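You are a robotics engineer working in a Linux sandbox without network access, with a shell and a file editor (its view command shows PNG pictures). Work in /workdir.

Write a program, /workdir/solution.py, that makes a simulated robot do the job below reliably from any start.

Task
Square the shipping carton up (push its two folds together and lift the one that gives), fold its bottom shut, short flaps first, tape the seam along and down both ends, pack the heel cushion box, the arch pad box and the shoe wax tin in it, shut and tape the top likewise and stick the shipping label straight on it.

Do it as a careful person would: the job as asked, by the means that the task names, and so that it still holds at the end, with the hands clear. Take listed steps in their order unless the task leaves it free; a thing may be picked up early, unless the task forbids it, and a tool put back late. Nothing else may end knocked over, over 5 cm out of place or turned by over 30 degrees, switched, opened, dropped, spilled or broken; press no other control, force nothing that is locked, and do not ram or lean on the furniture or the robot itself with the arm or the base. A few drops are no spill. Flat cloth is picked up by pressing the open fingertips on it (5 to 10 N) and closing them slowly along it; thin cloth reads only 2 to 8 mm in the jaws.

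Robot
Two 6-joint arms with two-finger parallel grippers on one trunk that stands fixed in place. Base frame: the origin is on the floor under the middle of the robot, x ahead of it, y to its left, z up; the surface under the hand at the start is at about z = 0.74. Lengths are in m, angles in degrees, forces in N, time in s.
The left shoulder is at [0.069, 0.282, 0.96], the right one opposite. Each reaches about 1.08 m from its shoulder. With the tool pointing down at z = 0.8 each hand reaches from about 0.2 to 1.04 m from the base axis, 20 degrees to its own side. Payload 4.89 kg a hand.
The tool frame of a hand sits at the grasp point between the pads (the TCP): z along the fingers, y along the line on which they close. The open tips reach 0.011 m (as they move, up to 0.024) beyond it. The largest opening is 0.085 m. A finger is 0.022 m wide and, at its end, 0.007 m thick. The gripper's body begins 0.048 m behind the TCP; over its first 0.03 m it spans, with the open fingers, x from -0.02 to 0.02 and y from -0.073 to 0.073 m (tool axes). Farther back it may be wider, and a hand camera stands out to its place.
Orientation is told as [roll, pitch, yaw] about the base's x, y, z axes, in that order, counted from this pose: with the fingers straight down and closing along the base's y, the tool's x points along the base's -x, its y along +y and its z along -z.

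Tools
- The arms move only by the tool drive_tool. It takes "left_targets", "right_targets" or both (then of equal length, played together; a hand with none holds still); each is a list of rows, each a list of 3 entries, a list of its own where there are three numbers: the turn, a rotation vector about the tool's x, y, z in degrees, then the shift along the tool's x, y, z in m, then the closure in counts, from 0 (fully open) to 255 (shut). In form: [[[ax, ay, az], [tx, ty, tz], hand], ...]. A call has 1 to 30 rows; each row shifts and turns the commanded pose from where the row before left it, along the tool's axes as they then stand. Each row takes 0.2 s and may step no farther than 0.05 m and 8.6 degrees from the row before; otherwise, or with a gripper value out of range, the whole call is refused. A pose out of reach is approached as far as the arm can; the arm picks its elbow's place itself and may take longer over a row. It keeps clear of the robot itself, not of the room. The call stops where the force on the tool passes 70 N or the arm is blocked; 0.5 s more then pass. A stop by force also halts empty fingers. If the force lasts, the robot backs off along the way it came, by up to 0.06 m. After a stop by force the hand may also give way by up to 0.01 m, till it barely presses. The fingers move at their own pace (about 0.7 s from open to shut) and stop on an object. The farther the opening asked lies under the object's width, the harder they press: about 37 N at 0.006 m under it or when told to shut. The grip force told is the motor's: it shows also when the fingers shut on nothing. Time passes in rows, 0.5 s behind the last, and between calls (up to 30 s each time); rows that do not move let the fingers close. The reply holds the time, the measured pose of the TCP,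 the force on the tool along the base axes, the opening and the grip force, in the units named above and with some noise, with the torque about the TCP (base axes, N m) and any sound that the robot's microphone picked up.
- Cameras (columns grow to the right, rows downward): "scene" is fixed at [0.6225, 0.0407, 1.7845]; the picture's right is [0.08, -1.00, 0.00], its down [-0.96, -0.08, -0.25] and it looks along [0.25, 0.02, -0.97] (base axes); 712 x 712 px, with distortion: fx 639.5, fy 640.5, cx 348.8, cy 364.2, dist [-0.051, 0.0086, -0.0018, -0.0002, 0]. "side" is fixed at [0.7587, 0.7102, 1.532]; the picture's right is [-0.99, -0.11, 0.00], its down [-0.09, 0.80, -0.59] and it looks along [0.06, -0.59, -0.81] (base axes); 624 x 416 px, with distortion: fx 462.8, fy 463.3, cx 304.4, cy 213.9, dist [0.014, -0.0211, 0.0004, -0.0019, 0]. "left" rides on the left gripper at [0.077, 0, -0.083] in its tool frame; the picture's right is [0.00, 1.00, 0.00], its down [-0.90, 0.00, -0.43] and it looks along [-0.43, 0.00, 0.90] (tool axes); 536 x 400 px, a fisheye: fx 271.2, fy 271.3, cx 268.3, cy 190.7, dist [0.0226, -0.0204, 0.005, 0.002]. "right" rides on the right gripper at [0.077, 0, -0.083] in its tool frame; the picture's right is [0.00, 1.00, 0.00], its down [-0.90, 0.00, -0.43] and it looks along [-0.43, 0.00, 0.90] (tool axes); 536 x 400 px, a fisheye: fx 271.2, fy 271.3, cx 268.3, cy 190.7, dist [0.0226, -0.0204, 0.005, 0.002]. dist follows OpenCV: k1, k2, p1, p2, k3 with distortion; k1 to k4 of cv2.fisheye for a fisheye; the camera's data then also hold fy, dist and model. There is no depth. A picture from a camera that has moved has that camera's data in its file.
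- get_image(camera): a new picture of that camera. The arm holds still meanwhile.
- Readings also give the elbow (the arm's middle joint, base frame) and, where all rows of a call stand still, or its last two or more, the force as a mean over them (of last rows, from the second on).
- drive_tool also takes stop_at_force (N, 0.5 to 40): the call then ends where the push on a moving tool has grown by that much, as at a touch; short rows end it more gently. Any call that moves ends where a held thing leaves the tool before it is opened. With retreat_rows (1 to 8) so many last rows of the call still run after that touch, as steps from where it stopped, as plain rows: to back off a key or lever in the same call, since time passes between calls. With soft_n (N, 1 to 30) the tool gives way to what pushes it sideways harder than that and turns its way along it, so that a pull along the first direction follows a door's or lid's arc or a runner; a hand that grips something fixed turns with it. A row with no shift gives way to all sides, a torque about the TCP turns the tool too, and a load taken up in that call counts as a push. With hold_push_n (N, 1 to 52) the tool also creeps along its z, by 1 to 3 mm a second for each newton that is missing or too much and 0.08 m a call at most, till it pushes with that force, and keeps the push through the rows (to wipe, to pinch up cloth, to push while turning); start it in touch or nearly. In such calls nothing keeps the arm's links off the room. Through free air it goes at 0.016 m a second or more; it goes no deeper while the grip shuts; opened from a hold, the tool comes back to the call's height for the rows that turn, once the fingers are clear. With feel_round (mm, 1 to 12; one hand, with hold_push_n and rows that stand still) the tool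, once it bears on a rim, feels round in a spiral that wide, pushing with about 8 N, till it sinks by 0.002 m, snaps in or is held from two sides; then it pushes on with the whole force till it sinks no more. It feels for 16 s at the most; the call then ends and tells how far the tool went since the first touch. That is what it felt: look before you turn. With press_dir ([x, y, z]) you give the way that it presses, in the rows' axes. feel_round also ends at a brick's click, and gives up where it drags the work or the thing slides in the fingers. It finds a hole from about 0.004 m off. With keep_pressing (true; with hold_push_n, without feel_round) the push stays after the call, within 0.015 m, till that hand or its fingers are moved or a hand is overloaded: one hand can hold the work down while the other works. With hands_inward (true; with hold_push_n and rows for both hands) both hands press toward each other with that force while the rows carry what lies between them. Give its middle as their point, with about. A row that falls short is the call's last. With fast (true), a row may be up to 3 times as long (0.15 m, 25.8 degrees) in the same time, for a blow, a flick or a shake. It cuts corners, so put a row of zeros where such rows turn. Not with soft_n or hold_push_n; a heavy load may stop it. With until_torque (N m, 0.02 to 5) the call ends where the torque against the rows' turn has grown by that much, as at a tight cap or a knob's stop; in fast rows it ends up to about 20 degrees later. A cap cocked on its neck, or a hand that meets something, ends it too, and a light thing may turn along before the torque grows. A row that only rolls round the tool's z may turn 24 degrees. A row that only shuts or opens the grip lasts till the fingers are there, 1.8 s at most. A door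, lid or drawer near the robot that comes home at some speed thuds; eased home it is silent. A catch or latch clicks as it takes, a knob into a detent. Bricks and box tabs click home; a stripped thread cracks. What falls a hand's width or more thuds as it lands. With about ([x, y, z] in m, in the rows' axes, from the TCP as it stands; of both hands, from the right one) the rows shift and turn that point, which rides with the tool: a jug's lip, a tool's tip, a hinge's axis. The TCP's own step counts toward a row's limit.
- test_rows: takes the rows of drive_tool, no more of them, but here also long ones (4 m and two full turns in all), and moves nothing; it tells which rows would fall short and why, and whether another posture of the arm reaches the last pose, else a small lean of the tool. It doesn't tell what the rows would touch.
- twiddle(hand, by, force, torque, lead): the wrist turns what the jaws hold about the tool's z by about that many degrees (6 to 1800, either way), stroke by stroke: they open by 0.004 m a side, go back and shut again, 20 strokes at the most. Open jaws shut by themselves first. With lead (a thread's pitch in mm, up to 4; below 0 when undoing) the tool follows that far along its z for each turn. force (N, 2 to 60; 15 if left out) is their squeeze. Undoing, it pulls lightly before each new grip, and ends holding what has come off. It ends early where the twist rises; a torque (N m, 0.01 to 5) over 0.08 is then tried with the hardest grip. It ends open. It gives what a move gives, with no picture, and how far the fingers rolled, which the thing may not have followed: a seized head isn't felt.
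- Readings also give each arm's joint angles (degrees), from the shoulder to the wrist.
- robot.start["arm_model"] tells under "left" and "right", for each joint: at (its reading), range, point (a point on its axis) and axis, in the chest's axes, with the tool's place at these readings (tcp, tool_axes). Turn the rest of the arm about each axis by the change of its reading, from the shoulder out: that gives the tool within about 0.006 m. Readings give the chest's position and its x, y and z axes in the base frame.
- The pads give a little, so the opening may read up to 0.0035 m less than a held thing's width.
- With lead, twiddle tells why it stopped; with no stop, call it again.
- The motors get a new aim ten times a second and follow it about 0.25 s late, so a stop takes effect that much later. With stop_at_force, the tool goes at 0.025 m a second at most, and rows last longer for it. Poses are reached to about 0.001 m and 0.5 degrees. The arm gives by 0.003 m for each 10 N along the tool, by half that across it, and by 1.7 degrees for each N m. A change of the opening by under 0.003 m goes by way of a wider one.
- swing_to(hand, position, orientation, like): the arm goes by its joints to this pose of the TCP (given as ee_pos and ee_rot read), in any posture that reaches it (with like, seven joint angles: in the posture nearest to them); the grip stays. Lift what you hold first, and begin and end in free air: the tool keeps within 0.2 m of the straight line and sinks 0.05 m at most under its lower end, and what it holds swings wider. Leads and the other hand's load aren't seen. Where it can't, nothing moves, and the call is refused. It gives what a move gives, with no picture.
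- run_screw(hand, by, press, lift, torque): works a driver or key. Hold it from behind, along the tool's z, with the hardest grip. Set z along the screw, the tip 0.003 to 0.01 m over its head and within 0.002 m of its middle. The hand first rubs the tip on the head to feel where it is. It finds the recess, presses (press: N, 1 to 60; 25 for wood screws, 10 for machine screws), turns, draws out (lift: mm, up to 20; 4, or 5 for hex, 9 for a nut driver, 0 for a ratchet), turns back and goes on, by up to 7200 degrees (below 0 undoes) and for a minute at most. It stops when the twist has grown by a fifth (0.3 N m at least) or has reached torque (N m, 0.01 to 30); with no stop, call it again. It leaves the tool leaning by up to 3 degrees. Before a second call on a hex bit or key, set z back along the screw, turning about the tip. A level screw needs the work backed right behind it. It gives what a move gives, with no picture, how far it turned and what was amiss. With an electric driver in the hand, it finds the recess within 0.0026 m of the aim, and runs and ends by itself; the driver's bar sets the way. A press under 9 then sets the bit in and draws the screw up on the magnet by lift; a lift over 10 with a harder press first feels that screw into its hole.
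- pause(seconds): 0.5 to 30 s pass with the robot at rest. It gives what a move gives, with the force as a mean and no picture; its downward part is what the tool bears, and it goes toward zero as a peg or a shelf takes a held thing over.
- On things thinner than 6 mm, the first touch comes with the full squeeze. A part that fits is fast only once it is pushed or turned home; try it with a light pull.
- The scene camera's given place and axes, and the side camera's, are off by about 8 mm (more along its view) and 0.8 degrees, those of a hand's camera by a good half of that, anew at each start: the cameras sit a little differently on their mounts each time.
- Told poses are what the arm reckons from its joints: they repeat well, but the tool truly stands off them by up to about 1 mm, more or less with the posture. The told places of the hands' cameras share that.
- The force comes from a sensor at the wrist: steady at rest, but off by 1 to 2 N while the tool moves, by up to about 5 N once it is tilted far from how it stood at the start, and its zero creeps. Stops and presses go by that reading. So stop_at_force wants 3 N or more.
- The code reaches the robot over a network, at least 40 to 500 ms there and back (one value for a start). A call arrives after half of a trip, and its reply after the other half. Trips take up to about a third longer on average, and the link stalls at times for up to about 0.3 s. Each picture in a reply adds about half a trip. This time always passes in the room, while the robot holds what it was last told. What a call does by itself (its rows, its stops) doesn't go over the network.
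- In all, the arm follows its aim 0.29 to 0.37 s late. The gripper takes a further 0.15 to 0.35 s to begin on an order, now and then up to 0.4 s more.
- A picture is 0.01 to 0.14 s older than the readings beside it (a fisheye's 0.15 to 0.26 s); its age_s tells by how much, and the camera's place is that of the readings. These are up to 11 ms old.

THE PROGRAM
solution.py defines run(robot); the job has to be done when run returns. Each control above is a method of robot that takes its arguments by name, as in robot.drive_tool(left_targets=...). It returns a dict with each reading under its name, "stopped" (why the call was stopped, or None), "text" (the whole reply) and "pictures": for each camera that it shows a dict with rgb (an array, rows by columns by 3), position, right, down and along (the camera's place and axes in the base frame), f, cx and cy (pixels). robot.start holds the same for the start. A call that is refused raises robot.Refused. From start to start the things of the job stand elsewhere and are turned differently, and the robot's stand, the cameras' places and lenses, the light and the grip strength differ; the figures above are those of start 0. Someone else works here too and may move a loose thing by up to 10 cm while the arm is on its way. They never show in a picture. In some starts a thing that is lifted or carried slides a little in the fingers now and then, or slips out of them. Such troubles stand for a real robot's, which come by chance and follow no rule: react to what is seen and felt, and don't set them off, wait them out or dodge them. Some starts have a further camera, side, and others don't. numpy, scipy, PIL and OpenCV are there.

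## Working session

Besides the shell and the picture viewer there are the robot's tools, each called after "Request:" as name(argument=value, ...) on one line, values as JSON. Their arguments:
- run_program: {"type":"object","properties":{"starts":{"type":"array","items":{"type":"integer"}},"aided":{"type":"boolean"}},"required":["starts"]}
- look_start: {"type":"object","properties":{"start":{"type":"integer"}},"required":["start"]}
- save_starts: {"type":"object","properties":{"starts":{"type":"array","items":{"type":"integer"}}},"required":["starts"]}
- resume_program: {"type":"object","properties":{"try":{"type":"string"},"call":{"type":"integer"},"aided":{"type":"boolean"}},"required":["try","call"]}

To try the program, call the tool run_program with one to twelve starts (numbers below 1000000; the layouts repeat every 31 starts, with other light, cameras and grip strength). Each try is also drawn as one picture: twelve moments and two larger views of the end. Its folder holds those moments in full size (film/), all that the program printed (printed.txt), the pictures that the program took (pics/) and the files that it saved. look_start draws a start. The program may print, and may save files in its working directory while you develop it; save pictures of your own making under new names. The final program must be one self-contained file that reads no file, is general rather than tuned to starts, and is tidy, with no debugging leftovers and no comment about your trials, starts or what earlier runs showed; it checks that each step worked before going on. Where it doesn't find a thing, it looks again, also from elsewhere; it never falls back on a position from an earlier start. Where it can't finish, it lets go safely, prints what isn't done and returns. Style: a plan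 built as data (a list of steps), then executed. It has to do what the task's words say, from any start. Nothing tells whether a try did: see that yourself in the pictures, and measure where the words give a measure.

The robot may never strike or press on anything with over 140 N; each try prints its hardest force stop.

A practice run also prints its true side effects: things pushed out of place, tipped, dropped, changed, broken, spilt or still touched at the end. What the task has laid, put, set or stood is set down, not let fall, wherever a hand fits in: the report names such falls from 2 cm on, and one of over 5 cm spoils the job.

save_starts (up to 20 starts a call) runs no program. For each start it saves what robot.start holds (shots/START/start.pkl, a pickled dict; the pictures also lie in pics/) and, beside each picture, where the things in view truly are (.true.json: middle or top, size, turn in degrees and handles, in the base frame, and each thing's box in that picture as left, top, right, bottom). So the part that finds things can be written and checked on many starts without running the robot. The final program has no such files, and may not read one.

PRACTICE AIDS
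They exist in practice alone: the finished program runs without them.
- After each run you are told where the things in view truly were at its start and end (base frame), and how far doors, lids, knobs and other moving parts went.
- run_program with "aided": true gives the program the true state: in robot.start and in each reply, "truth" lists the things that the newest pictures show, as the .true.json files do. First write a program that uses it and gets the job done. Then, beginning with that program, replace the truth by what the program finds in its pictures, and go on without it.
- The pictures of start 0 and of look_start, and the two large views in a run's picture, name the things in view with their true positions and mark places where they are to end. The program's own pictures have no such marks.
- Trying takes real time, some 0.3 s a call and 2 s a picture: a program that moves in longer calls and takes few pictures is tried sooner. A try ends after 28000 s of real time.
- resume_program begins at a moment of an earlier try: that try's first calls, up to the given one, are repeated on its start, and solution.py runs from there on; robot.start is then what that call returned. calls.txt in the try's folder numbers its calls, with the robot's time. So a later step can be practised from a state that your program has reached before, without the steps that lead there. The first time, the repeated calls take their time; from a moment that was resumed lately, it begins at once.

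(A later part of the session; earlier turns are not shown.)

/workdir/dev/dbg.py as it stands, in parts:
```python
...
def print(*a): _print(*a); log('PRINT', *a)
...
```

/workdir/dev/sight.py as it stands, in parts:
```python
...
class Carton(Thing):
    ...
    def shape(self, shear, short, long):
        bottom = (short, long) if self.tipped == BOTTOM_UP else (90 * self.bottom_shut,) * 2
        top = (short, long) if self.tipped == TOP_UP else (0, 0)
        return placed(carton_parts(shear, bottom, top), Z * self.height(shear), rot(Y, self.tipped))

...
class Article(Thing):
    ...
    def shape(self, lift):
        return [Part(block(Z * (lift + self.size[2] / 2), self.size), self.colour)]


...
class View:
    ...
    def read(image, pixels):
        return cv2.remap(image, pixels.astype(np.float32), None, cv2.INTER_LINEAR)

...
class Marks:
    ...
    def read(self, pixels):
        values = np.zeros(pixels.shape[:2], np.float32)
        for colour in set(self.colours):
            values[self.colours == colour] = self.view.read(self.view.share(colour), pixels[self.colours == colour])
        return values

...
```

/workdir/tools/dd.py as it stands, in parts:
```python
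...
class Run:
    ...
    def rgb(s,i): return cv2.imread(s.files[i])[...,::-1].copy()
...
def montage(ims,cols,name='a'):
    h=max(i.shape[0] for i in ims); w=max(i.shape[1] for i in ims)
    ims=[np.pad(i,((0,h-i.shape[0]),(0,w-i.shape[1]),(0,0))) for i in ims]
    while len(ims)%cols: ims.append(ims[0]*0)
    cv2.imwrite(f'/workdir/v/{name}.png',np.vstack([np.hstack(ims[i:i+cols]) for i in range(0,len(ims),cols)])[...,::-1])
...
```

```bash
cd /workdir && cat runs/029_start2/log.txt | cut -c1-210 | sed -n 1,215p
```

```text
== step 0 find the things on the bench after call 0
  1   2.0 survey:1010/tr[5] |l 642 323 1134 F0.2 -0.1 0.6 o85.3 |r 641 -264 1134 F-0.6 0.3 -0.9 o85.3
  6   7.8 survey:1016/tr[11] |l 754 114 1048 F-0.9 -0.7 1.4 o85.3 |r 655 -76 1048 F-0.3 0.2 -1.2 o85.3
 10  12.1 survey:1016/tr[8] |l 655 24 1048 F-0.1 -0.8 1.2 o85.3 |r 754 -166 1048 F-0.5 -0.5 -0.8 o85.3
   loc#0 tape gun 936.9 -262.0 90.4 | sh 0.92 fm 45 n 326 fits 3 cpu 1.5 | err -2.6 0.5 0.4
   loc#1 label fee 708.5 -339.8 0.1 75.0 | sh 0.99 fm 89 n 263 fits 3 cpu 1.3 | err -0.5 0.2 0.1
   loc#2 heel cush 853.8 450.9 8.9 10.3 | sh 0.75 fm 59 n 294 fits 3 cpu 1.7 | err 0.8 1.9 -0.1
   loc#3 arch pad  867.1 371.9 9.1 6.5 | sh 0.81 fm 54 n 293 fits 3 cpu 1.6 | err 2.1 1.9 0.1
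   loc#4 shoe wax  877.7 292.2 0.0 8.2 | sh 0.86 fm 88 n 365 fits 3 cpu 0.6 | err 0.7 0.2 0.0
   loc#5 order boa 866.3 372.6 8.3 | sh 0.93 fm 85 n 408 fits 3 cpu 1.7
== step 1 make room at the folds of the carton after call 13
== step 2 push the folds together and lift one after call 13
 14  29.1 open_up:1207/tr/ap[22] |l 788 196 871 F-0.6 -0.1 0.4 o52.4 |r 787 -238 872 F-0.2 0.3 0.5 o52.1
   loc#6 carton 787.3 -20.3 -0.2 2.0 0.0 0.0 | sh 0.99 fm 158 n 376 fits 1 cpu 0.2 | err -0.7 -0.3 -0.2 0.0 0.0 0.0 lw=2 z742 tilt0
      choose [0, 0] 0.053
 19  32.6 open_up:1210[2] |l 788 196 782 F-0.2 0.2 0.5 o52.4 |r 787 -238 783 F0.4 -0.1 0.1 o52.4
 20  35.5 open_up:1213[10] |l 788 190 762 F-0.2 5.7 0.9 o52.4 |r 787 -232 794 F-0.2 -5.7 -1.3 o52.4
 21  37.7 open_up:1214[7] |l 789 190 762 F-0.8 31.5 1.6 o52.4 |r 787 -229 791 F-1.2 -30.3 3.7 o52.4
 22  41.8 open_up:1215[16] |l 788 191 761 F-0.2 3.6 -0.7 o52.4 |r 787 -124 925 F0.4 -4.8 2.7 o52.4
 23  45.4 open_up:1216[0] |l 788 191 761 F-0.7 3.6 0.8 o52.4 |r 787 -124 925 F0.2 -4.8 2.8 o52.4
 24  48.0 open_up:1217[8] |l 788 196 791 F0.1 0.2 0.4 o52.4 |r 786 -224 856 F0.3 0.2 -0.9 o52.4
 25  53.3 open_up:1221/tr/fi[19] |l 650 63 1038 F0.1 -1.4 0.9 o85.3 |r 696 -147 1039 F-0.3 -0.4 -0.7 o85.3
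   loc#7 carton 787.0 -15.0 -0.2 17.4 0.0 0.0 | sh 0.98 fm 161 n 485 fits 8 cpu 1.5 | err -1.0 -0.0 -0.2 0.1 0.0 0.0 lw=17 z742 tilt0
== step 3 set the carton square after call 29
      choose 15 0.025
 30  62.9 set_square:1236/tr/ap[19] |l 583 56 807 F2.4 -2.3 1.8 o0.0 |r 780 -233 870 F0.3 -0.1 -0.9 o0.0
   loc#14 carton 787.9 -14.7 -0.3 16.8 0.0 0.0 | sh 0.74 fm 117 n 510 fits 11 cpu 2.6 | err -0.1 0.3 -0.3 -0.5 0.0 0.0 z742 tilt0
 35  69.2 set_square:1238[4] |l 664 57 774 F1.6 -2.2 0.9 o0.0 |r 780 -230 798 F-0.2 -1.6 -0.7 o0.0
 36  70.9 set_square:1240[4] |l 664 57 766 F1.3 -1.3 10.8 o0.0
 37  75.5 set_square:1241[19] |r 782 52 890 F0.9 -1.2 0.0 o0.0
 38  84.2 set_square:1242[0] |l 664 57 766 F1.8 -1.6 10.1 o0.0 |r 782 52 889 F0.5 -0.8 -0.2 o0.0
 39  86.9 set_square:1243[9] |r 780 -149 910 F-0.3 0.4 -1.2 o0.0
 40  88.3 set_square:1244[3] |l 584 58 806 F2.1 -1.5 1.3 o0.0 |r 780 -159 939 F-0.1 0.7 -0.8 o0.0
 41  93.7 set_square:1247/tr/fi[19] |l 651 138 1102 F-0.2 -1.2 1.7 o85.3 |r 697 -72 1102 F-0.6 0.0 -1.5 o85.3
   loc#15 carton 801.0 57.3 -6.2 78.2 0.0 0.0 | sh 0.85 fm 151 n 571 fits 8 cpu 1.6 | err -0.0 -0.7 0.5 -0.8 0.0 0.0 lw=79 z742 tilt0
== step 4 stand it bottom up after call 45
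      choose [45, 45, 1] 0.042
      choose [45, 45, 1] 0.031
 46 102.4 carry:1288/tr/ap[15] |l 815 223 838 F0.2 -3.6 4.3 o50.5 |r 778 -107 839 F-1.3 0.6 -0.5 o50.5
   loc#22 carton 801.4 57.2 -6.3 78.5 0.0 0.0 | sh 0.77 fm 109 n 345 fits 11 cpu 2.4 | err 0.4 -0.8 0.4 -0.5 0.0 0.0 lw=79 z742 tilt0
 51 108.6 carry:1290[5] |l 811 193 839 F0.3 8.8 4.3 o50.8 |r 782 -77 841 F-1.8 -9.3 2.6 o51.3
 52 112.3 carry:1291[14] |l 741 165 900 F-0.3 13.6 2.1 o50.8 |r 740 -106 900 F-0.9 -13.4 -0.2 o50.8
 53 114.8 carry:1292[8] |l 740 191 884 F-0.4 -0.5 2.4 o50.5 |r 740 -131 885 F-1.0 0.5 -1.0 o50.5
 54 119.8 carry:1297/tr/fi[18] |l 598 109 1149 F0.5 -2.3 1.3 o85.3 |r 643 -101 1150 F-1.3 0.4 -0.1 o85.3
   loc#23 carton 735.4 28.5 -0.8 91.2 0.3 0.6 | sh 0.79 fm 166 n 650 fits 7 cpu 1.8 | err 1.4 -1.5 -0.1 0.6 0.4 0.6 lw=91 z881 tilt90
   loc#26 heel cush 857.0 455.0 9.0 2.3 | sh 0.96 fm 26 n 104 fits 1 cpu 0.1 | err 4.0 6.0 -0.0 BAD ->truth
== step 5 turn its bottom seam to the gun after call 58
      choose [45, 60, 1] 0.053
      choose [45, 60, -1] 0.026
 59 129.7 carry:1288/tr/ap[21] |l 734 194 886 F0.5 -3.6 3.1 o50.5 |r 730 -137 888 F-0.9 0.3 -0.8 o50.5
   loc#30 carton 735.5 28.7 -0.5 91.7 -0.3 0.5 | sh 0.79 fm 103 n 419 fits 7 cpu 1.8 | err 1.5 -1.3 0.2 1.1 -0.3 0.5 btf=1 lw=91 z881 tilt90
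 64 135.4 carry:1290[5] |l 734 164 886 F0.1 10.1 3.3 o50.8 |r 732 -107 887 F-0.9 -12.2 -1.8 o50.8
 65 139.1 carry:1291[14] |l 629 114 900 F-8.9 6.8 1.0 o50.8 |r 836 -62 902 F10.2 -9.7 -0.6 o50.8
 66 141.5 carry:1292[8] |l 610 130 885 F2.0 -3.1 2.3 o50.5 |r 856 -75 885 F-1.0 0.2 -0.4 o50.5
 67 146.3 carry:1297/tr/fi[17] |l 598 109 1148 F0.2 -1.2 1.4 o85.3 |r 642 -101 1150 F-0.8 0.0 -1.2 o85.3
   loc#31 carton 735.2 27.7 49.1 90.0 0.8 0.7 | sh 0.73 fm 161 n 664 fits 7 cpu 1.8 | err 1.2 -0.8 -0.6 -0.1 0.8 0.7 lw=90 z881 tilt90
   loc#34 heel cush 857.1 455.3 8.9 1.9 | sh 0.96 fm 26 n 104 fits 1 cpu 0.1 | err 4.1 6.3 -0.1 BAD ->truth
== step 6 fold the short bottom flaps after call 71
      choose 15 0.087
      choose 15 0.050
 72 154.5 fold_short_flaps:1323/tr/ap[12] |l 613 129 1008 F0.9 -1.3 1.2 o0.0 |r 846 -74 1012 F-0.2 -0.3 -1.1 o0.0
   loc#38 carton 734.6 28.6 49.3 90.4 72.0 2.5 | sh 0.76 fm 119 n 454 fits 7 cpu 1.9 | err 0.6 0.1 -0.4 0.3 72.0 2.5 lw=90 z881 tilt90 BAD ->truth
 77 161.3 fold_short_flaps:1324[10] |l 684 66 927 F1.8 -1.4 4.9 o0.0 |r 773 -10 930 F-1.1 -0.4 5.0 o0.0
 78 166.0 fold_short_flaps:1325[0] |l 684 66 926 F1.6 -2.1 4.1 o0.0 |r 773 -10 929 F-0.3 0.0 4.6 o0.0
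 79 168.1 fold_short_flaps:1326[6] |l 636 107 1020 F0.7 -1.8 1.1 o0.0 |r 822 -52 1025 F-1.1 0.5 -1.5 o0.0
 80 171.9 fold_short_flaps:1329/tr/fi[12] |l 597 108 1149 F-0.1 -1.2 1.0 o85.3 |r 642 -102 1150 F-0.3 0.2 -0.7 o85.3
   loc#39 carton 725.0 33.2 48.1 88.4 70.9 -0.5 | sh 0.75 fm 222 n 719 fits 7 cpu 1.9 | err 0.5 -1.8 -0.6 0.5 0.6 0.8 bbf=-1 fbf=-2 ftf=1 lbf=68 lw=88 rbf=73 z881 tilt90
   loc#42 heel cush 857.0 455.1 8.9 2.1 | sh 0.94 fm 29 n 115 fits 1 cpu 0.1 | err 4.0 6.1 -0.1 BAD ->truth
== step 7 fold the long bottom flaps after call 84
      choose [  0. -15.   0.] 0.035
 85 180.5 fold_long_flaps:1349/tr/ap[15] |l 738 47 1055 F0.4 -0.1 0.4 o85.3 |r 633 -69 1036 F-0.4 0.1 -1.0 o50.5
   loc#46 carton 724.4 34.3 48.4 88.6 70.6 -0.3 | sh 0.82 fm 118 n 396 fits 4 cpu 0.9 | err -0.1 -0.7 -0.4 0.7 0.3 1.0 bbf=-1 fbf=-2 ftf=1 lbf=68 lw=88 rbf=73 z881 tilt90
 90 185.9 fold_long_flaps:1350[8] |l 752 65 917 F0.8 1.1 5.3 o85.3
 91 188.8 fold_long_flaps:1351[10] |r 697 4 958 F1.3 2.8 5.1 o50.5
 92 190.4 fold_long_flaps:1352[4] |l 737 48 1070 F0.6 0.9 -0.4 o85.3
 93 194.1 fold_long_flaps:1353/tr[13] |l 811 131 1032 F-1.1 0.0 1.4 o50.5
 94 196.8 fold_long_flaps:1354[9] |l 751 64 960 F-2.1 -3.1 7.6 o50.5
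 95 201.5 fold_long_flaps:1355[0] |l 751 64 960 F-1.8 -2.3 6.6 o50.5 |r 696 4 958 F0.6 1.2 3.2 o50.5
 96 203.2 fold_long_flaps:1356[4] |l 783 101 1032 F-0.5 0.3 0.3 o50.5 |r 666 -32 1034 F0.9 0.8 -1.4 o50.5
 97 207.4 fold_long_flaps:1359/tr/fi[14] |l 588 114 1149 F0.9 -1.4 2.2 o85.3 |r 632 -96 1149 F0.0 0.2 -1.9 o85.3
   loc#47 carton 725.0 33.1 48.1 87.9 85.5 50.3 | sh 0.81 fm 158 n 679 fits 4 cpu 1.0 | err 1.0 -1.4 -0.3 -0.1 -3.4 -0.3 bbf=49 fbf=52 ftf=1 lbf=89 lw=88 rbf=89 z881 tilt90
   loc#50 heel cush 856.1 454.0 9.0 4.7 | sh 0.96 fm 35 n 137 fits 1 cpu 0.1 | err 3.1 5.0 -0.0
== step 8 tape the bottom after call 101
102 216.4 take:1378/tr/ap[20] |r 902 -461 847 F-0.1 -0.2 -0.8 o55.1
106 220.0 take:1380[5] |r 902 -448 768 F0.6 -0.4 -0.3 o55.1
107 221.6 take:1381/gr[1] |r 902 -448 769 F-0.2 0.2 0.1 o21.9
108 223.3 take:1387[4] |r 893 -448 838 F-0.1 -1.3 -4.8 o21.9
109 225.1 tape:1427/tr/ap[4] |l 679 76 1056 F-0.3 -1.0 1.7 o85.3
   loc#55 carton 725.1 32.9 48.3 88.5 84.9 50.3 | sh 0.88 fm 102 n 416 fits 4 cpu 0.8 | err 1.1 -1.6 -0.2 0.5 -4.0 -0.4 bbf=49 fbf=52 lbf=89 lw=88 rbf=89 z881 tilt90
113 230.3 tape:1428[9] |l 678 76 952 F1.7 -2.7 18.2 o67.2
114 237.2 lay_strip:1448/tr[28] |r 883 -110 1057 F-1.4 1.2 -5.9 o21.9
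   HELD#56 tape gun -0.9 0.3 3.0 2.1 share 0.95 firm 2 seen 22
117 240.3 lay_strip:1450[4] |r 872 -103 1056 F-0.8 1.2 -6.8 o21.9
118 242.2 lay_strip:1455[5] |r 863 -96 1056 F0.2 0.6 -5.9 o21.9
119 243.8 lay_strip:1455[3] |r 860 -93 1056 F1.4 -1.6 -6.6 o21.9
120 245.3 lay_strip:1455[3] |r 857 -91 1055 F4.0 -3.0 -5.6 o21.9
121 246.8 lay_strip:1455[3] |r 857 -91 1056 F4.3 -3.4 -5.5 o21.9
122 252.4 lay_strip:1458[24] |r 788 -30 1133 F0.1 0.3 4.9 o21.9 heard: rip, rip
123 255.3 lay_strip:1461[10] |r 724 28 1132 F-0.1 0.0 0.6 o21.9 heard: rip
      choose [0, 15] 0.030
124 256.6 lay_strip:1465[2] |l 652 99 981 F-0.4 -1.4 1.2 o85.3
125 260.0 lay_strip:1466/tr[12] |l 775 89 989 F-0.6 0.1 1.3 o0.0
126 261.5 lay_strip:1467[3] |l 775 89 959 F-2.9 1.1 13.9 o0.0
127 268.4 lay_strip:1468[30] |r 507 222 988 F-1.0 1.4 -3.1 o21.9 heard: rip, rip, rip
128 269.8 lay_strip:1468[3] |r 503 227 982 F-1.1 0.7 -3.2 o21.9
129 272.7 lay_strip:1470[10] |r 490 238 955 F-2.1 3.6 -6.1 o21.9 heard: rip, rip
130 274.9 lay_strip:1472[7] |r 491 237 920 F-4.1 5.2 -5.2 o21.9 heard: rip
131 279.6 lay_strip:1474[19] |r 543 190 1034 F-0.7 1.2 -6.6 o21.9
132 281.9 lay_strip:1474[7] |r 564 172 1052 F-1.1 1.4 -6.3 o21.9
133 283.6 lay_strip:1474[4] |r 572 164 1058 F-1.5 2.1 -6.8 o21.9
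134 285.2 lay_strip:1474[4] |r 581 156 1062 F-1.3 2.1 -6.0 o21.9
135 287.0 lay_strip:1474[4] |r 591 148 1066 F-2.5 1.7 -6.3 o21.9
136 288.6 lay_strip:1477[4] |l 776 89 1008 F-0.9 0.0 0.2 o0.0 |r 570 166 1066 F-0.3 1.7 -7.1 o21.9
137 296.0 put_back:1410/tr[30] |l 621 419 1079 F-0.9 -0.2 0.4 o85.3 |r 892 -448 928 F-0.7 -0.6 -4.4 o21.9 heard: snap
138 297.5 put_back:1410/tr[3] |l 620 420 1079 F-0.4 0.2 0.9 o85.3 |r 892 -448 829 F-0.4 -0.9 -3.6 o21.9
   HELD#57 tape gun -0.6 -1.5 0.7 1.5 share 0.83 firm 7 seen 30
141 300.4 set_down:1402[3] |r 902 -447 781 F-0.7 -0.2 -5.0 o21.9
142 301.9 set_down:1403[5] |r 903 -447 773 F0.3 0.5 -4.4 o21.9 STOP stopped in row 4 (right hand): the force on the tool changed by as much as was asked; the commanded pose now l
143 303.6 set_down:1405/gr[1] |r 903 -447 773 F-0.9 -0.1 0.2 o55.6
144 304.9 put_back:1413[2] |r 901 -459 852 F0.2 -0.4 -1.2 o55.6
145 311.6 check_tape:1483/tr[27] |l 610 129 1107 F0.2 -2.5 2.3 o85.3 |r 763 -111 1107 F-0.5 -0.2 -0.9 o85.3
   loc#58 carton 729.5 29.6 50.6 89.2 89.6 88.9 | sh 0.79 fm 102 n 493 fits 7 cpu 1.8 | err 0.5 -1.9 -0.4 1.3 -0.3 -1.3 bbf=90 fbf=90 lbf=90 lw=88 rbf=90 z881 tilt90
   tape s:0.31 l:0.41 r:-0.14 ok
   tape s:0.27 l:0.42 r:-0.21 ok
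   tape s:0.28 l:0.45 r:-0.18 ok
   tape s:0.32 l:0.47 r:-0.12 ok
   tape s:0.35 l:0.48 r:0.01 ok
   tape s:0.39 l:0.48 r:0.15 ok
   tape s:0.44 l:0.48 r:0.32 ok
   tape s:- l:- r:0.25 ok
   tape s:- l:- r:0.24 ok
   tape s:- l:0.49 r:- ok
   tape s:- l:0.48 r:- ok
== step 9 lay the carton on its side after call 149
      choose [45, 45, 1] 0.053
      choose [45, 45, -1] 0.037
150 320.3 carry:1288/tr/ap[17] |l 598 132 886 F2.1 -2.8 2.2 o50.5 |r 854 -79 886 F-0.7 0.3 0.0 o50.5
   loc#59 carton 729.0 30.2 51.3 89.2 89.6 88.7 | sh 0.72 fm 68 n 365 fits 7 cpu 1.6 | err -0.0 -1.3 0.3 1.3 -0.3 -1.5 bbf=90 fbf=90 lbf=90 lw=88 rbf=90 z881 tilt90
155 325.8 carry:1290[5] |l 620 110 885 F-10.5 6.0 0.4 o50.8 |r 832 -60 888 F10.7 -7.3 0.1 o51.3
156 331.9 carry:1291[26] |l 739 166 853 F-1.7 13.1 3.0 o50.8 |r 741 -106 852 F0.1 -13.4 -1.5 o50.8
157 334.3 carry:1292[8] |l 739 190 837 F-0.5 -1.4 2.8 o50.5 |r 740 -130 836 F-1.1 0.5 0.2 o50.5
158 341.6 carry:1297/tr/fi[29] |l 597 110 1102 F-0.6 -1.2 1.9 o85.3 |r 642 -99 1101 F0.5 0.2 -1.0 o85.3
   loc#60 carton 736.2 30.1 0.6 90.0 0.0 0.0 | sh 0.82 fm 143 n 518 fits 1 cpu 0.2 | err 0.2 -0.4 -0.1 2.1 0.0 0.0 bbf=90 btf=1 fbf=90 lbf=90 lw=88 rbf=90 z925 tilt180
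   loc#66 tape gun 933.8 -260.6 91.1 | sh 0.96 fm 21 n 85 fits 1 cpu 0.1
== step 10 stand it top up after call 162
      choose [45, 45, 1] 0.032
      choose [45, 45, -1] 0.032
163 349.9 carry:1288/tr/ap[20] |l 718 195 838 F0.2 -3.7 3.3 o50.5 |r 722 -136 838 F-1.1 1.1 -0.5 o50.5
   loc#67 carton 736.1 29.5 0.7 90.0 0.0 0.0 | sh 0.74 fm 69 n 234 fits 4 cpu 0.9 | err 0.1 -1.0 -0.1 2.1 0.0 0.0 bbf=90 fbf=90 lbf=90 lw=88 rbf=90 z925 tilt180
168 354.6 carry:1290[5] |l 719 165 839 F2.2 11.4 4.8 o51.3 |r 721 -107 838 F-2.4 -14.5 -2.3 o51.3
169 358.3 carry:1291[14] |l 741 166 824 F1.2 13.7 0.9 o50.8 |r 739 -106 824 F-3.2 -13.7 0.8 o50.8
170 360.7 carry:1292[8] |l 740 190 808 F-0.7 -0.9 2.8 o50.5 |r 740 -130 807 F-1.4 0.4 -1.0 o50.5
171 367.8 carry:1297/tr/fi[28] |l 597 109 1061 F-0.5 -1.5 1.3 o85.3 |r 643 -98 1060 F0.6 0.5 -1.1 o85.3
   loc#68 carton 737.8 29.2 -0.6 90.0 0.8 2.0 | sh 0.65 fm 66 n 456 fits 7 cpu 1.5 | err 1.3 -0.8 0.1 2.1 0.8 1.3 bbf=90 btf=1 lbf=90 lw=88 rbf=90 z792 tilt90
== step 11 turn its top seam to the gun after call 175
      choose [45, 60, 1] 0.036
      choose [45, 60, -1] 0.035
176 377.5 carry:1288/tr/ap[21] |l 737 195 811 F0.1 -3.0 3.3 o50.5 |r 732 -136 810 F-0.5 0.7 -0.4 o50.5
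   loc#75 carton 737.7 27.9 -1.4 90.0 0.1 1.5 | sh 0.75 fm 53 n 264 fits 7 cpu 1.6 | err 1.2 -2.1 -0.6 2.1 0.1 0.8 bbf=90 fbf=90 lbf=90 lw=88 rbf=90 z792 tilt90
181 382.9 carry:1290[5] |l 740 163 812 F2.9 11.7 4.3 o51.3 |r 731 -108 810 F-3.0 -13.6 -1.2 o51.3
182 386.6 carry:1291[14] |l 631 114 825 F-8.8 10.1 3.1 o51.3 |r 837 -62 824 F8.8 -12.3 -2.5 o51.3
183 387.8 carry:1292[8] |l 630 114 819 F-0.8 -0.1 1.8 o50.5 |r 836 -62 820 F0.4 -2.3 -1.4 o50.5 STOP stopped in row 3 (right hand): the held thing left the tool; the commanded pose is now the measured one
184 389.7 carry:1292[5] |l 611 131 809 F1.4 -2.6 2.1 o50.5 |r 855 -75 809 F-1.3 -0.1 -0.5 o50.5
185 394.5 carry:1297/tr/fi[17] |l 598 109 1062 F-1.2 -1.6 1.5 o85.3 |r 645 -100 1062 F0.2 0.8 -0.7 o85.3
   loc#76 carton 735.8 26.8 50.0 90.0 1.0 2.2 | sh 0.76 fm 119 n 482 fits 7 cpu 1.7 | err 1.8 -0.7 -0.3 2.1 1.0 1.6 bbf=90 btf=1 lbf=90 lw=88 rbf=90 z792 tilt90
== step 12 pack the heel cushion box after call 189
190 402.2 take:1378/tr/ap[12] |l 862 453 854 F-0.4 0.3 0.1 o70.5
   loc#83 heel cush 853.7 450.1 8.6 8.5 | sh 0.92 fm 28 n 85 fits 1 cpu 0.1 | err 0.7 1.1 -0.4
194 405.9 take:1380[5] |l 856 448 774 F-0.6 -0.1 0.9 o70.5
195 408.2 take:1381/gr[1] |l 856 449 774 F-0.7 0.0 0.9 o50.8
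196 409.9 take:1387[4] |l 846 449 844 F-1.2 0.1 -0.7 o50.8
197 413.3 pack:1513/tr/ap[12] |l 726 70 990 F-0.3 0.7 0.0 o50.8
   loc#84 carton 733.4 26.9 50.7 90.0 0.6 1.9 | sh 0.60 fm 37 n 205 fits 7 cpu 1.2 | err -0.6 -0.6 0.5 2.1 0.6 1.3 bbf=90 btf=1 fbf=90 lbf=90 lw=88 z792 tilt90
   HELD#85 heel cushion box 1.8 1.3 2.5 -0.7 share 1.00 firm 10 seen 33
203 418.7 pack:1515[1] |l 724 72 988 F-0.9 -0.1 0.1 o50.8
204 421.4 set_down:1402[9] |l 724 72 789 F-0.7 -0.1 0.3 o50.8
205 423.3 set_down:1403[5] |l 724 72 772 F-1.0 0.1 1.5 o50.8 STOP stopped in row 5 (left hand): the force on the tool changed by as much as was asked; the commanded pose now li
206 424.8 set_down:1405/gr[1] |l 724 72 772 F-0.8 -0.3 0.7 o63.7
207 427.1 pack:1517[7] |l 724 73 992 F-0.8 -0.2 0.2 o63.7
== step 13 pack the arch pad box after call 210
211 432.2 take:1378/tr/ap[11] |l 872 375 852 F-0.6 0.2 0.8 o70.7
   loc#87 arch pad  865.2 370.5 8.8 8.5 | sh 1.00 fm 26 n 79 fits 1 cpu 0.1 | err 0.2 0.5 -0.2
215 435.8 take:1380[5] |l 863 372 772 F-0.8 0.1 1.0 o70.7
216 438.2 take:1381/gr[1] |l 863 372 772 F-1.1 0.4 3.6 o44.8
217 439.9 take:1387[4] |l 854 372 842 F-0.9 -0.2 -0.4 o44.8
218 443.2 pack:1513/tr/ap[12] |l 776 22 990 F-0.9 -0.2 0.5 o44.8
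   loc#88 carton 733.9 27.1 50.5 90.0 0.9 1.8 | sh 0.64 fm 33 n 192 fits 7 cpu 1.3 | err -0.1 -0.4 0.3 2.1 0.9 1.2 bbf=90 btf=1 fbf=90 lw=88 rbf=90 z792 tilt90
   HELD#89 arch pad box -2.2 0.9 1.6 -0.4 share 0.97 firm 12 seen 32
224 448.8 pack:1515[1] |l 775 20 987 F-0.4 -0.4 0.2 o44.8
225 451.4 set_down:1402[9] |l 774 20 789 F-0.8 0.4 0.4 o44.8
226 453.4 set_down:1403[5] |l 775 20 771 F-0.9 0.0 1.6 o44.8 STOP stopped in row 5 (left hand): the force on the tool changed by as much as was asked; the commanded pose now li
227 455.1 set_down:1405/gr[1] |l 775 20 771 F-0.8 0.2 1.3 o58.9
228 457.4 pack:1517[7] |l 774 21 991 F-1.1 0.3 0.4 o58.9
== step 14 pack the shoe wax tin after call 231
232 465.9 take:1378/tr/ap[28] |l 886 302 852 F-1.1 0.4 1.0 o69.9
236 469.6 take:1380[5] |l 877 293 772 F-0.7 -0.1 1.6 o69.9
237 471.9 take:1381/gr[1] |l 878 293 773 F-0.9 0.4 1.2 o55.6
238 473.6 take:1387[4] |l 868 293 843 F-1.6 0.0 0.0 o55.6
239 477.2 pack:1513/tr/ap[13] |l 669 6 990 F-1.3 -0.1 0.5 o55.6
   loc#92 carton 734.1 25.6 50.9 90.0 -0.2 0.8 | sh 0.71 fm 59 n 223 fits 7 cpu 1.0 | err 0.1 -1.9 0.7 2.1 -0.2 0.1 bbf=90 btf=1 lbf=90 lw=88 rbf=90 z792 tilt90
   HELD#93 shoe wax tin 3.0 1.1 -1.9 3.6 share 0.88 firm 6 seen 42
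245 482.5 pack:1515[1] |l 668 1 983 F-1.0 0.5 0.2 o55.6
246 485.2 set_down:1402[9] |l 668 1 786 F-0.6 0.6 1.2 o55.6
247 486.5 set_down:1403[5] |l 668 1 783 F-0.8 0.4 1.8 o55.6 STOP stopped in row 3 (left hand): the force on the tool changed by as much as was asked; the commanded pose now li
248 487.9 set_down:1405/gr[1] |l 668 1 783 F-1.0 0.5 1.3 o62.1
249 490.2 pack:1517[7] |l 667 1 1003 F-1.0 -0.2 1.1 o62.1
   NOTFOUND#94 shoe wax  669.6 3.2 50.9 7.0 | sh 0.29 fm 7 n 66 fits 4 cpu 0.2 | err 4.6 6.2 0.0 BAD ->truth
== step 15 fold the short top flaps after call 252
      choose 15 0.075
      choose 15 0.068
253 496.2 fold_short_flaps:1323/tr/ap[14] |l 608 123 921 F-0.3 -2.1 2.4 o0.0 |r 850 -73 924 F0.1 1.0 -0.5 o0.0
   loc#95 carton 727.2 24.9 51.4 90.0 85.0 1.7 | sh 0.60 fm 71 n 372 fits 7 cpu 1.4 | err -2.3 -0.1 -0.3 2.1 85.0 2.2 btf=-2 fbf=90 lbf=90 lw=88 rbf=90 z792 tilt90 BAD ->truth
258 502.5 fold_short_flaps:1324[10] |l 678 59 845 F-1.3 -2.3 6.5 o0.0 |r 769 -11 845 F-0.3 0.1 5.2 o0.0
259 507.1 fold_short_flaps:1325[0] |l 678 60 845 F-1.0 -2.6 5.8 o0.0 |r 769 -11 845 F0.8 -0.3 4.5 o0.0
260 509.2 fold_short_flaps:1326[6] |l 628 99 933 F0.2 -1.6 2.0 o0.0 |r 820 -52 937 F0.7 -0.2 -0.4 o0.0
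```

```bash
cd /workdir && cat runs/029_start2/log.txt | cut -c1-210 | sed -n 215,400p; echo ------; grep -n -A30 "step 8" runs/029_start3/log.txt | cut -c1-220 | head -20; echo -----; grep -A32 "step 8" runs/029_start22/log.txt | cut -c1-220
```

```text
260 509.2 fold_short_flaps:1326[6] |l 628 99 933 F0.2 -1.6 2.0 o0.0 |r 820 -52 937 F0.7 -0.2 -0.4 o0.0
261 513.0 fold_short_flaps:1329/tr/fi[12] |l 591 104 1061 F-0.6 -1.7 1.9 o85.3 |r 639 -106 1062 F0.0 -0.2 -0.6 o84.8
   loc#96 carton 727.0 23.4 51.7 87.9 153.0 0.7 | sh 0.78 fm 169 n 591 fits 7 cpu 1.6 | err -1.0 -2.1 -0.8 0.0 87.2 1.3 bbf=90 btf=-2 lbf=90 ltf=66 lw=88 rbf=90 rtf=66 z792 tilt90 BAD ->truth
== step 16 fold the long top flaps after call 265
      choose [  0. -15.   0.] 0.069
266 520.8 fold_long_flaps:1349/tr/ap[14] |l 738 38 968 F-0.5 0.4 0.1 o85.3 |r 644 -83 948 F-0.4 0.1 -0.6 o50.0
   loc#100 carton 727.5 24.1 52.0 87.9 65.8 0.5 | sh 0.94 fm 81 n 293 fits 4 cpu 0.7 | err -0.5 -1.4 -0.5 0.0 -0.0 1.0 bbf=90 btf=-2 fbf=90 lbf=90 ltf=66 lw=88 rtf=66 z792 tilt90
271 525.9 fold_long_flaps:1350[8] |l 752 54 831 F-1.6 0.5 6.0 o85.3
272 528.8 fold_long_flaps:1351[10] |r 702 -8 871 F1.0 3.2 5.5 o50.0
273 530.5 fold_long_flaps:1352[4] |l 738 37 984 F-0.7 0.0 0.7 o85.3
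274 532.7 fold_long_flaps:1353/tr[6] |l 807 125 945 F-1.1 -0.2 1.9 o50.5
275 535.4 fold_long_flaps:1354[9] |l 751 54 873 F-2.8 -2.7 7.0 o50.5
276 540.0 fold_long_flaps:1355[0] |l 751 54 872 F-2.5 -2.5 6.2 o50.5 |r 702 -9 869 F-0.3 0.5 3.7 o50.0
277 541.7 fold_long_flaps:1356[4] |l 781 93 945 F-1.6 -0.7 1.2 o50.5 |r 673 -45 946 F-0.9 0.8 -0.6 o50.0
278 545.6 fold_long_flaps:1359/tr/fi[13] |l 589 104 1061 F-0.5 -1.3 2.1 o85.3 |r 636 -106 1062 F-0.4 0.6 -0.2 o84.8
   loc#101 carton 728.5 24.3 52.2 87.9 87.8 49.4 | sh 0.84 fm 125 n 568 fits 4 cpu 0.7 | err 1.0 -0.7 -0.3 0.0 -1.1 -0.2 bbf=90 btf=52 ftf=48 lbf=90 ltf=89 lw=88 rbf=90 rtf=89 z792 tilt90
== step 17 tape the top after call 282
283 553.6 take:1378/tr/ap[20] |r 902 -460 848 F-0.2 0.2 -0.1 o54.8
287 557.2 take:1380[5] |r 902 -447 769 F-0.2 0.0 0.6 o54.8
288 559.0 take:1381/gr[1] |r 902 -447 769 F0.0 0.0 0.2 o21.9
289 560.8 take:1387[4] |r 892 -448 838 F-0.5 0.5 -4.6 o21.9
290 562.6 tape:1427/tr/ap[4] |l 678 62 969 F-0.8 -1.0 1.5 o85.3
   loc#106 carton 728.7 24.2 52.6 87.9 91.2 50.9 | sh 0.91 fm 81 n 357 fits 4 cpu 0.6 | err 1.2 -0.8 0.1 0.0 2.3 1.3 btf=52 fbf=90 ftf=48 lbf=90 ltf=89 lw=88 rtf=89 z792 tilt90
294 567.6 tape:1428[9] |l 677 63 863 F-1.4 -2.6 15.9 o67.2
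295 574.6 lay_strip:1448/tr[30] |r 904 -106 994 F-0.8 1.2 -5.5 o21.9
296 575.6 lay_strip:1448/tr[1] |r 898 -106 967 F-0.9 0.6 -6.1 o21.9
   HELD#107 tape gun -1.7 0.4 3.8 2.5 share 0.91 firm 2 seen 23
299 578.7 lay_strip:1450[4] |r 885 -101 966 F-0.7 2.0 -6.0 o21.9
300 580.6 lay_strip:1455[5] |r 876 -95 966 F0.4 1.1 -5.4 o21.9
301 582.0 lay_strip:1455[3] |r 872 -92 966 F2.1 -0.8 -5.3 o21.9 heard: rip
302 583.5 lay_strip:1455[3] |r 871 -90 966 F2.6 -1.6 -5.9 o21.9
303 585.0 lay_strip:1455[3] |r 870 -90 966 F5.1 -1.7 -5.1 o21.9
304 590.6 lay_strip:1458[24] |r 798 -35 1043 F0.3 0.6 5.6 o21.9 heard: snap, rip, rip, rip
305 593.5 lay_strip:1461[10] |r 729 18 1042 F0.2 0.9 1.3 o21.9 heard: rip, rip
      choose [0, 15] 0.027
306 595.0 lay_strip:1465[2] |l 650 84 894 F-0.9 -1.6 1.2 o85.3
307 598.5 lay_strip:1466/tr[12] |l 774 82 902 F-1.1 0.0 1.2 o0.0 heard: rip
308 599.9 lay_strip:1467[3] |l 773 82 870 F-4.1 1.1 8.5 o0.0
309 606.8 lay_strip:1468[30] |r 499 194 900 F-0.8 1.4 -2.8 o21.9 heard: rip, rip, rip
310 608.2 lay_strip:1468[3] |r 494 198 894 F-0.1 0.9 -3.4 o21.9
311 611.1 lay_strip:1470[10] |r 481 209 866 F-2.7 3.3 -6.2 o21.9 heard: rip
312 613.4 lay_strip:1472[7] |r 481 208 831 F-4.5 4.4 -4.9 o21.9 heard: rip
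313 618.0 lay_strip:1474[19] |r 537 166 945 F-1.5 1.7 -6.0 o21.9 heard: snap, rip
314 619.7 lay_strip:1477[4] |l 774 82 922 F-1.6 0.2 0.6 o0.0 |r 515 182 946 F-0.8 1.6 -6.0 o21.9
315 627.5 put_back:1410/tr[30] |l 621 419 1080 F-0.7 0.8 0.6 o85.3 |r 905 -397 885 F-0.4 1.0 -4.2 o21.9 heard: snap
316 628.9 put_back:1410/tr[3] |l 621 419 1080 F-1.0 -0.1 0.9 o85.3 |r 892 -448 828 F-0.5 0.2 -4.1 o21.9
   HELD#108 tape gun -0.4 -1.2 0.5 0.4 share 0.79 firm 7 seen 29
319 631.9 set_down:1402[3] |r 902 -448 780 F-0.5 -0.1 -3.9 o21.9
320 633.5 set_down:1403[5] |r 902 -448 771 F-0.6 0.8 -4.4 o21.9 STOP stopped in row 5 (right hand): the force on the tool changed by as much as was asked; the commanded pose now l
321 635.0 set_down:1405/gr[1] |r 902 -448 772 F0.3 -1.2 0.1 o55.6
322 636.2 put_back:1413[2] |r 902 -460 852 F-0.5 0.6 -1.9 o55.6
323 643.1 check_tape:1483/tr[28] |l 613 121 1019 F-0.7 -2.3 2.5 o85.3 |r 802 -104 1017 F-0.5 -0.5 -0.5 o85.3
   loc#109 carton 734.8 20.4 54.4 87.9 88.5 89.1 | sh 0.84 fm 94 n 469 fits 4 cpu 0.6 | err 0.3 -1.1 -0.4 0.0 -1.4 -1.1 bbf=90 btf=90 ftf=90 lbf=90 ltf=90 lw=88 rbf=90 rtf=90 z792 tilt90
   tape s:0.33 l:0.38 r:-0.18 ok
   tape s:0.27 l:0.44 r:-0.15 ok
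   tape s:0.27 l:0.47 r:-0.03 ok
   tape s:0.29 l:0.49 r:0.14 ok
   tape s:0.31 l:0.50 r:0.29 ok
   tape s:0.34 l:0.50 r:0.28 ok
   tape s:0.38 l:0.48 r:0.22 ok
   tape s:- l:- r:0.43 ok
   tape s:- l:- r:0.39 ok
   tape s:- l:0.50 r:- ok
   tape s:- l:0.48 r:- ok
== step 18 stick the label on after call 327
328 650.2 label:1546/tr/ap[17] |r 588 -340 828 F-0.4 1.3 -1.0 o30.5
332 653.4 label:1547[3] |r 632 -339 825 F-0.8 1.3 -1.6 o30.5
333 655.3 label:1548[5] |r 634 -339 832 F2.6 2.9 5.2 o0.8
334 658.8 label:1550[13] |r 653 -339 953 F0.1 1.4 -1.8 o0.3
335 662.3 label:1553/tr/ap[12] |l 799 132 993 F-1.4 -1.2 2.1 o85.3 |r 686 10 995 F0.4 0.9 -1.2 o0.3
   loc#111 carton 734.0 20.2 54.9 87.9 87.6 86.8 | sh 0.89 fm 108 n 355 fits 4 cpu 0.6 | err -0.5 -1.3 0.1 0.0 -2.3 -3.4 bbf=90 btf=90 fbf=90 ftf=90 lbf=90 ltf=90 lw=88 rtf=90 z792 tilt90
340 669.5 label:1556[19] |r 653 30 871 F-0.8 2.6 1.4 o0.3
      choose [-8. -8.  0.] 0.010
341 676.6 label:1560/tr[30] |l 758 -20 910 F-1.0 0.7 0.3 o50.0
342 678.3 label:1560/tr[4] |l 753 -36 902 F-1.3 0.9 0.1 o50.0
343 682.0 label:1561[14] |l 723 -14 871 F-2.5 1.7 5.8 o50.5
344 683.7 label:1563[4] |r 653 30 870 F0.0 0.8 -1.8 o8.1
345 687.2 label:1564[13] |r 595 72 938 F0.7 0.5 -1.2 o8.1
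346 692.6 label:1565[23] |l 672 21 932 F-1.0 0.6 0.2 o50.5
347 699.3 check_label:1570/tr/fi[26] |l 595 100 1061 F-0.5 -1.0 1.8 o85.3 |r 640 -108 1059 F-0.8 0.2 0.0 o85.3
   loc#112 carton 735.1 20.0 54.6 87.9 88.1 87.8 | sh 0.85 fm 129 n 468 fits 4 cpu 0.6 | err 0.1 -1.0 -0.2 0.0 -1.7 -2.3 bbf=90 btf=90 ftf=90 lbf=90 ltf=90 lw=88 rbf=90 rtf=90 z792 tilt90
   loc#115 label 710.8 -13.8 145.3 106.5 | sh 0.99 fm 58 n 174 fits 1 cpu 0.1 | err -1.2 -1.8 0.3
== step 19 take the hands away after call 351
352 705.0 withdraw:1579/tr[9] |l 620 421 1080 F-1.2 -0.1 0.6 o85.3 |r 618 -418 1080 F-0.1 1.1 -0.8 o85.3
------
79:== step 8 tape the bottom after call 101
80-102 202.2 take:1378/tr/ap[19] |r 904 -512 847 F-0.2 0.7 0.8 o55.3
81-106 205.8 take:1380[5] |r 905 -500 769 F0.2 0.7 0.4 o55.3
82-107 207.4 take:1381/gr[1] |r 905 -500 769 F0.2 1.1 0.4 o22.0
83-108 209.0 take:1387[4] |r 896 -500 839 F0.1 0.7 0.3 o0.0
84-109 210.0 tape:1427/tr/ap[4] |l 588 12 1151 F0.3 -0.2 0.6 o84.8 STOP stopped in row 1 (right hand): the held thing left the tool; the commanded pose is now the measured one
85-FAILURE a move was stopped: stopped in row 1 (right hand): the held thing left the tool; the commanded pose is now the measured one [('tape', 1427), ('approach', 996), ('travel', 359), ('play', 294)]
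86-PRINT Could not tape the bottom: a move was stopped: stopped in row 1 (right hand): the held thing left the tool; the commanded pose is now the measured one.
87-PRINT Not done: tape the bottom; lay the carton on its side; stand it top up; turn its top seam to the gun; pack the heel cushion box; pack the arch pad box; pack the shoe wax tin; fold the short top flaps; fold the l
-----
== step 8 tape the bottom after call 120
121 247.2 take:1378/tr/ap[21] |r 920 -356 847 F-0.2 1.4 1.1 o54.7
   loc#63 tape gun 943.1 -157.9 93.6 | sh 0.87 fm 20 n 109 fits 1 cpu 0.1 | err 1.1 0.1 0.6
125 251.0 take:1380[5] |r 918 -345 768 F0.9 0.9 0.3 o54.7
126 252.8 take:1381/gr[1] |r 918 -345 768 F1.1 1.0 0.3 o22.0
127 254.6 take:1387[4] |r 909 -345 838 F-0.1 0.9 -3.4 o22.0
128 256.4 tape:1427/tr/ap[4] |l 680 92 1056 F0.4 1.3 1.2 o85.3
   loc#64 carton 728.7 49.7 49.2 88.5 88.3 50.9 | sh 0.88 fm 91 n 392 fits 4 cpu 0.6 | err 2.2 0.2 0.0 0.5 -0.6 -0.1 bbf=49 fbf=53 lbf=89 lw=88 rbf=89 z881 tilt90
132 262.4 tape:1428[9] |l 680 92 952 F2.7 -1.0 17.6 o68.0
133 269.0 lay_strip:1448/tr[28] |r 890 -90 1055 F-0.1 -0.9 -1.4 o22.0
   HELD#65 tape gun 10.5 -1.6 0.2 -28.9 share 0.86 firm 2 seen 29
136 272.8 lay_strip:1450[7] |r 885 -78 1063 F0.9 -0.7 -2.6 o22.0
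137 274.6 lay_strip:1455[5] |r 876 -71 1064 F1.7 -0.2 -2.5 o22.0
138 276.1 lay_strip:1455[3] |r 874 -68 1063 F3.4 -2.1 -1.4 o22.0
139 277.6 lay_strip:1455[3] |r 870 -66 1064 F5.0 -3.4 -1.9 o22.0
140 279.0 lay_strip:1455[3] |r 869 -64 1064 F4.6 -4.0 -1.9 o22.3
141 280.5 lay_strip:1455[3] |r 868 -63 1064 F5.4 -4.2 -1.6 o22.3
142 286.1 lay_strip:1458[24] |r 797 -3 1142 F1.7 -0.8 8.7 o22.3 heard: rip, rip, rip, rip
143 289.0 lay_strip:1461[10] |r 731 54 1141 F1.9 -1.2 6.4 o22.3 heard: rip
      choose [0.03, 25] 0.017
144 291.0 lay_strip:1465[2] |l 653 115 981 F0.7 1.1 0.9 o85.0
145 294.6 lay_strip:1466/tr[13] |l 757 128 989 F1.5 0.6 -0.4 o0.0
146 296.1 lay_strip:1467[3] |l 757 129 959 F-0.3 1.8 11.6 o0.0
147 300.7 lay_strip:1468[30] |r 576 189 1085 F1.5 -0.8 6.3 o22.3 right hand out of reach, approached as far as the arm can: row 19 (row 19: the arm would meet the other arm; short by 0.009 m and 2.0 degrees) heard: rip, 
FAILURE a hand fell short of its aim [('tape', 1431), ('lay_strip', 1468), ('roll', 1446), ('move', 307), ('play', 284)]
PRINT Could not tape the bottom: a hand fell short of its aim.
PRINT Not done: tape the bottom; lay the carton on its side; stand it top up; turn its top seam to the gun; pack the heel cushion box; pack the arch pad box; pack the shoe wax tin; fold the short top flaps; fold the long
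```

```bash
cd /workdir && ls runs/029_start3 runs/029_start3/film | head -40; cat runs/029_start3/printed.txt | cut -c1-300; sed -n 100,112p runs/029_start3/calls.txt | cut -c1-200; nproc; free -g
```

```text
runs/029_start3:
calls.txt
dump.pkl
film
film.png
log.txt
pics
printed.txt
solution.py

runs/029_start3/film:
00_0s.png
01_29s.png
02_45s.png
03_61s.png
04_82s.png
05_100s.png
06_108s.png
07_125s.png
08_141s.png
09_164s.png
10_194s.png
11_210s.png
Could not tape the bottom: a move was stopped: stopped in row 1 (right hand): the held thing left the tool; the commanded pose is now the measured one.
Not done: tape the bottom; lay the carton on its side; stand it top up; turn its top seam to the gun; pack the heel cushion box; pack the arch pad box; pack the shoe wax tin; fold the short top flaps; fold the long top flaps; tape the top; stick the label on; take the hands away.
100 195.6 s get_image
101 195.8 s get_image
102 202.2 s drive_tool
103 203.3 s pause
104 203.4 s get_image
105 203.6 s get_image
106 205.8 s drive_tool
107 207.4 s drive_tool
108 209.0 s drive_tool
109 210.0 s drive_tool
2
               total        used        free      shared  buff/cache   available
Mem:               3           0           3           0           0           3
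Swap:              0           0           0
```

View /workdir/runs/029_start3/film.png

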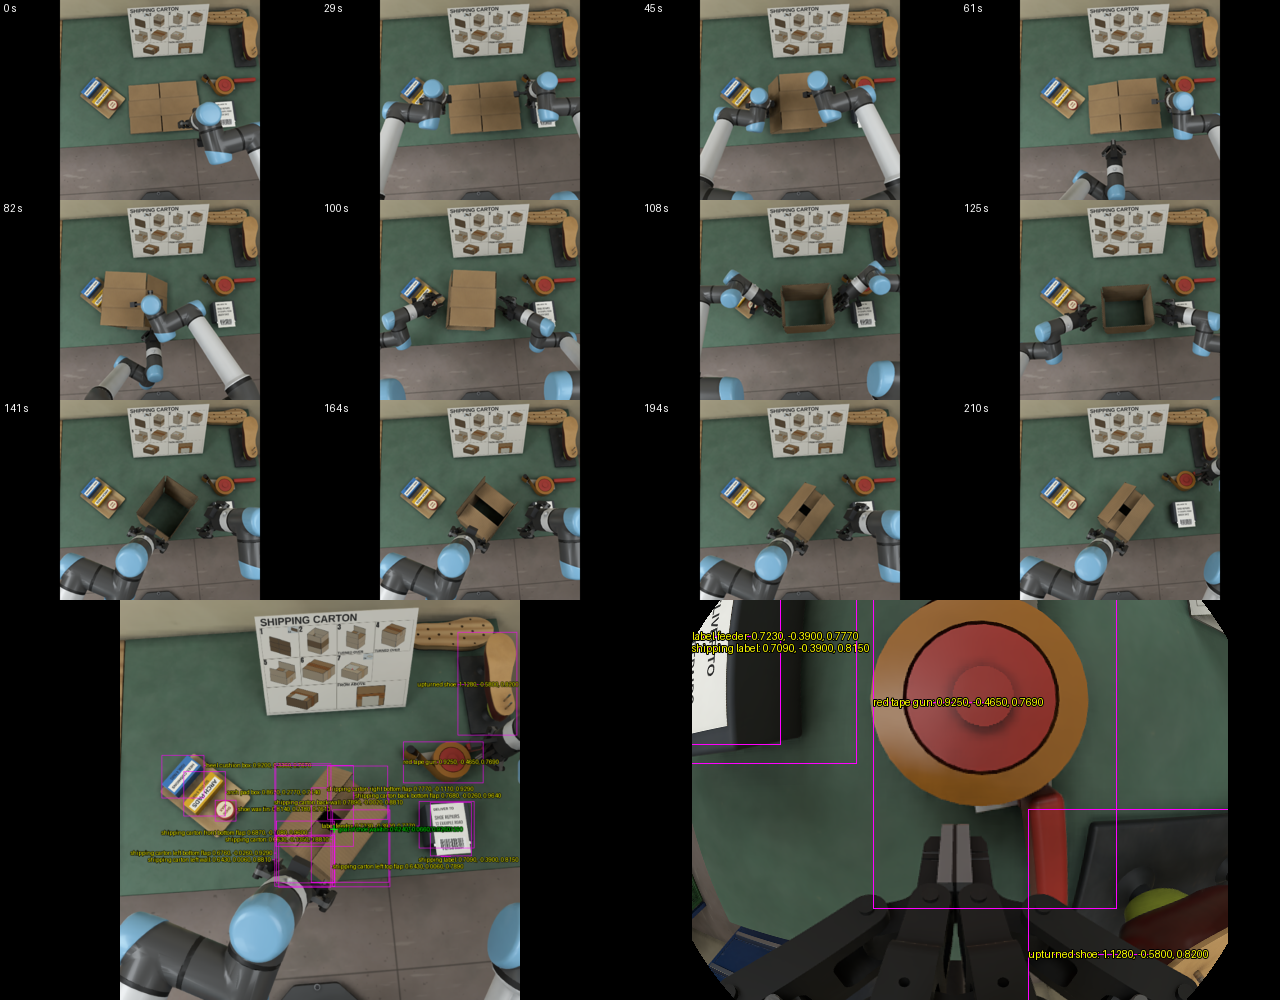

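```bash
cd /workdir && cat > /tmp/a.py <<'E'
exec(open('/workdir/tools/dd.py').read())
R=Run('029_start2')
ims=[]
for i in (91,93,94):
    f=R.fits[i]; print(i,f['thing'].name,f['call'],[R.d['views'][j]['name'] for j in f['views']])
    for j in f['views']:
        if R.d['views'][j]['name']=='left': ims.append(R.rgb(j))
f=R.fits[111]
for j in f['views']:
    im=R.rgb(j)
    ims.append(im if im.shape[0]<500 else im[200:600,100:636])
montage(ims,3)
E
python3 /tmp/a.py
```

```text
91 shoe wax tin 235 ['scene', 'left']
93 shoe wax tin 244 ['left']
94 shoe wax tin 252 ['left', 'scene']
```

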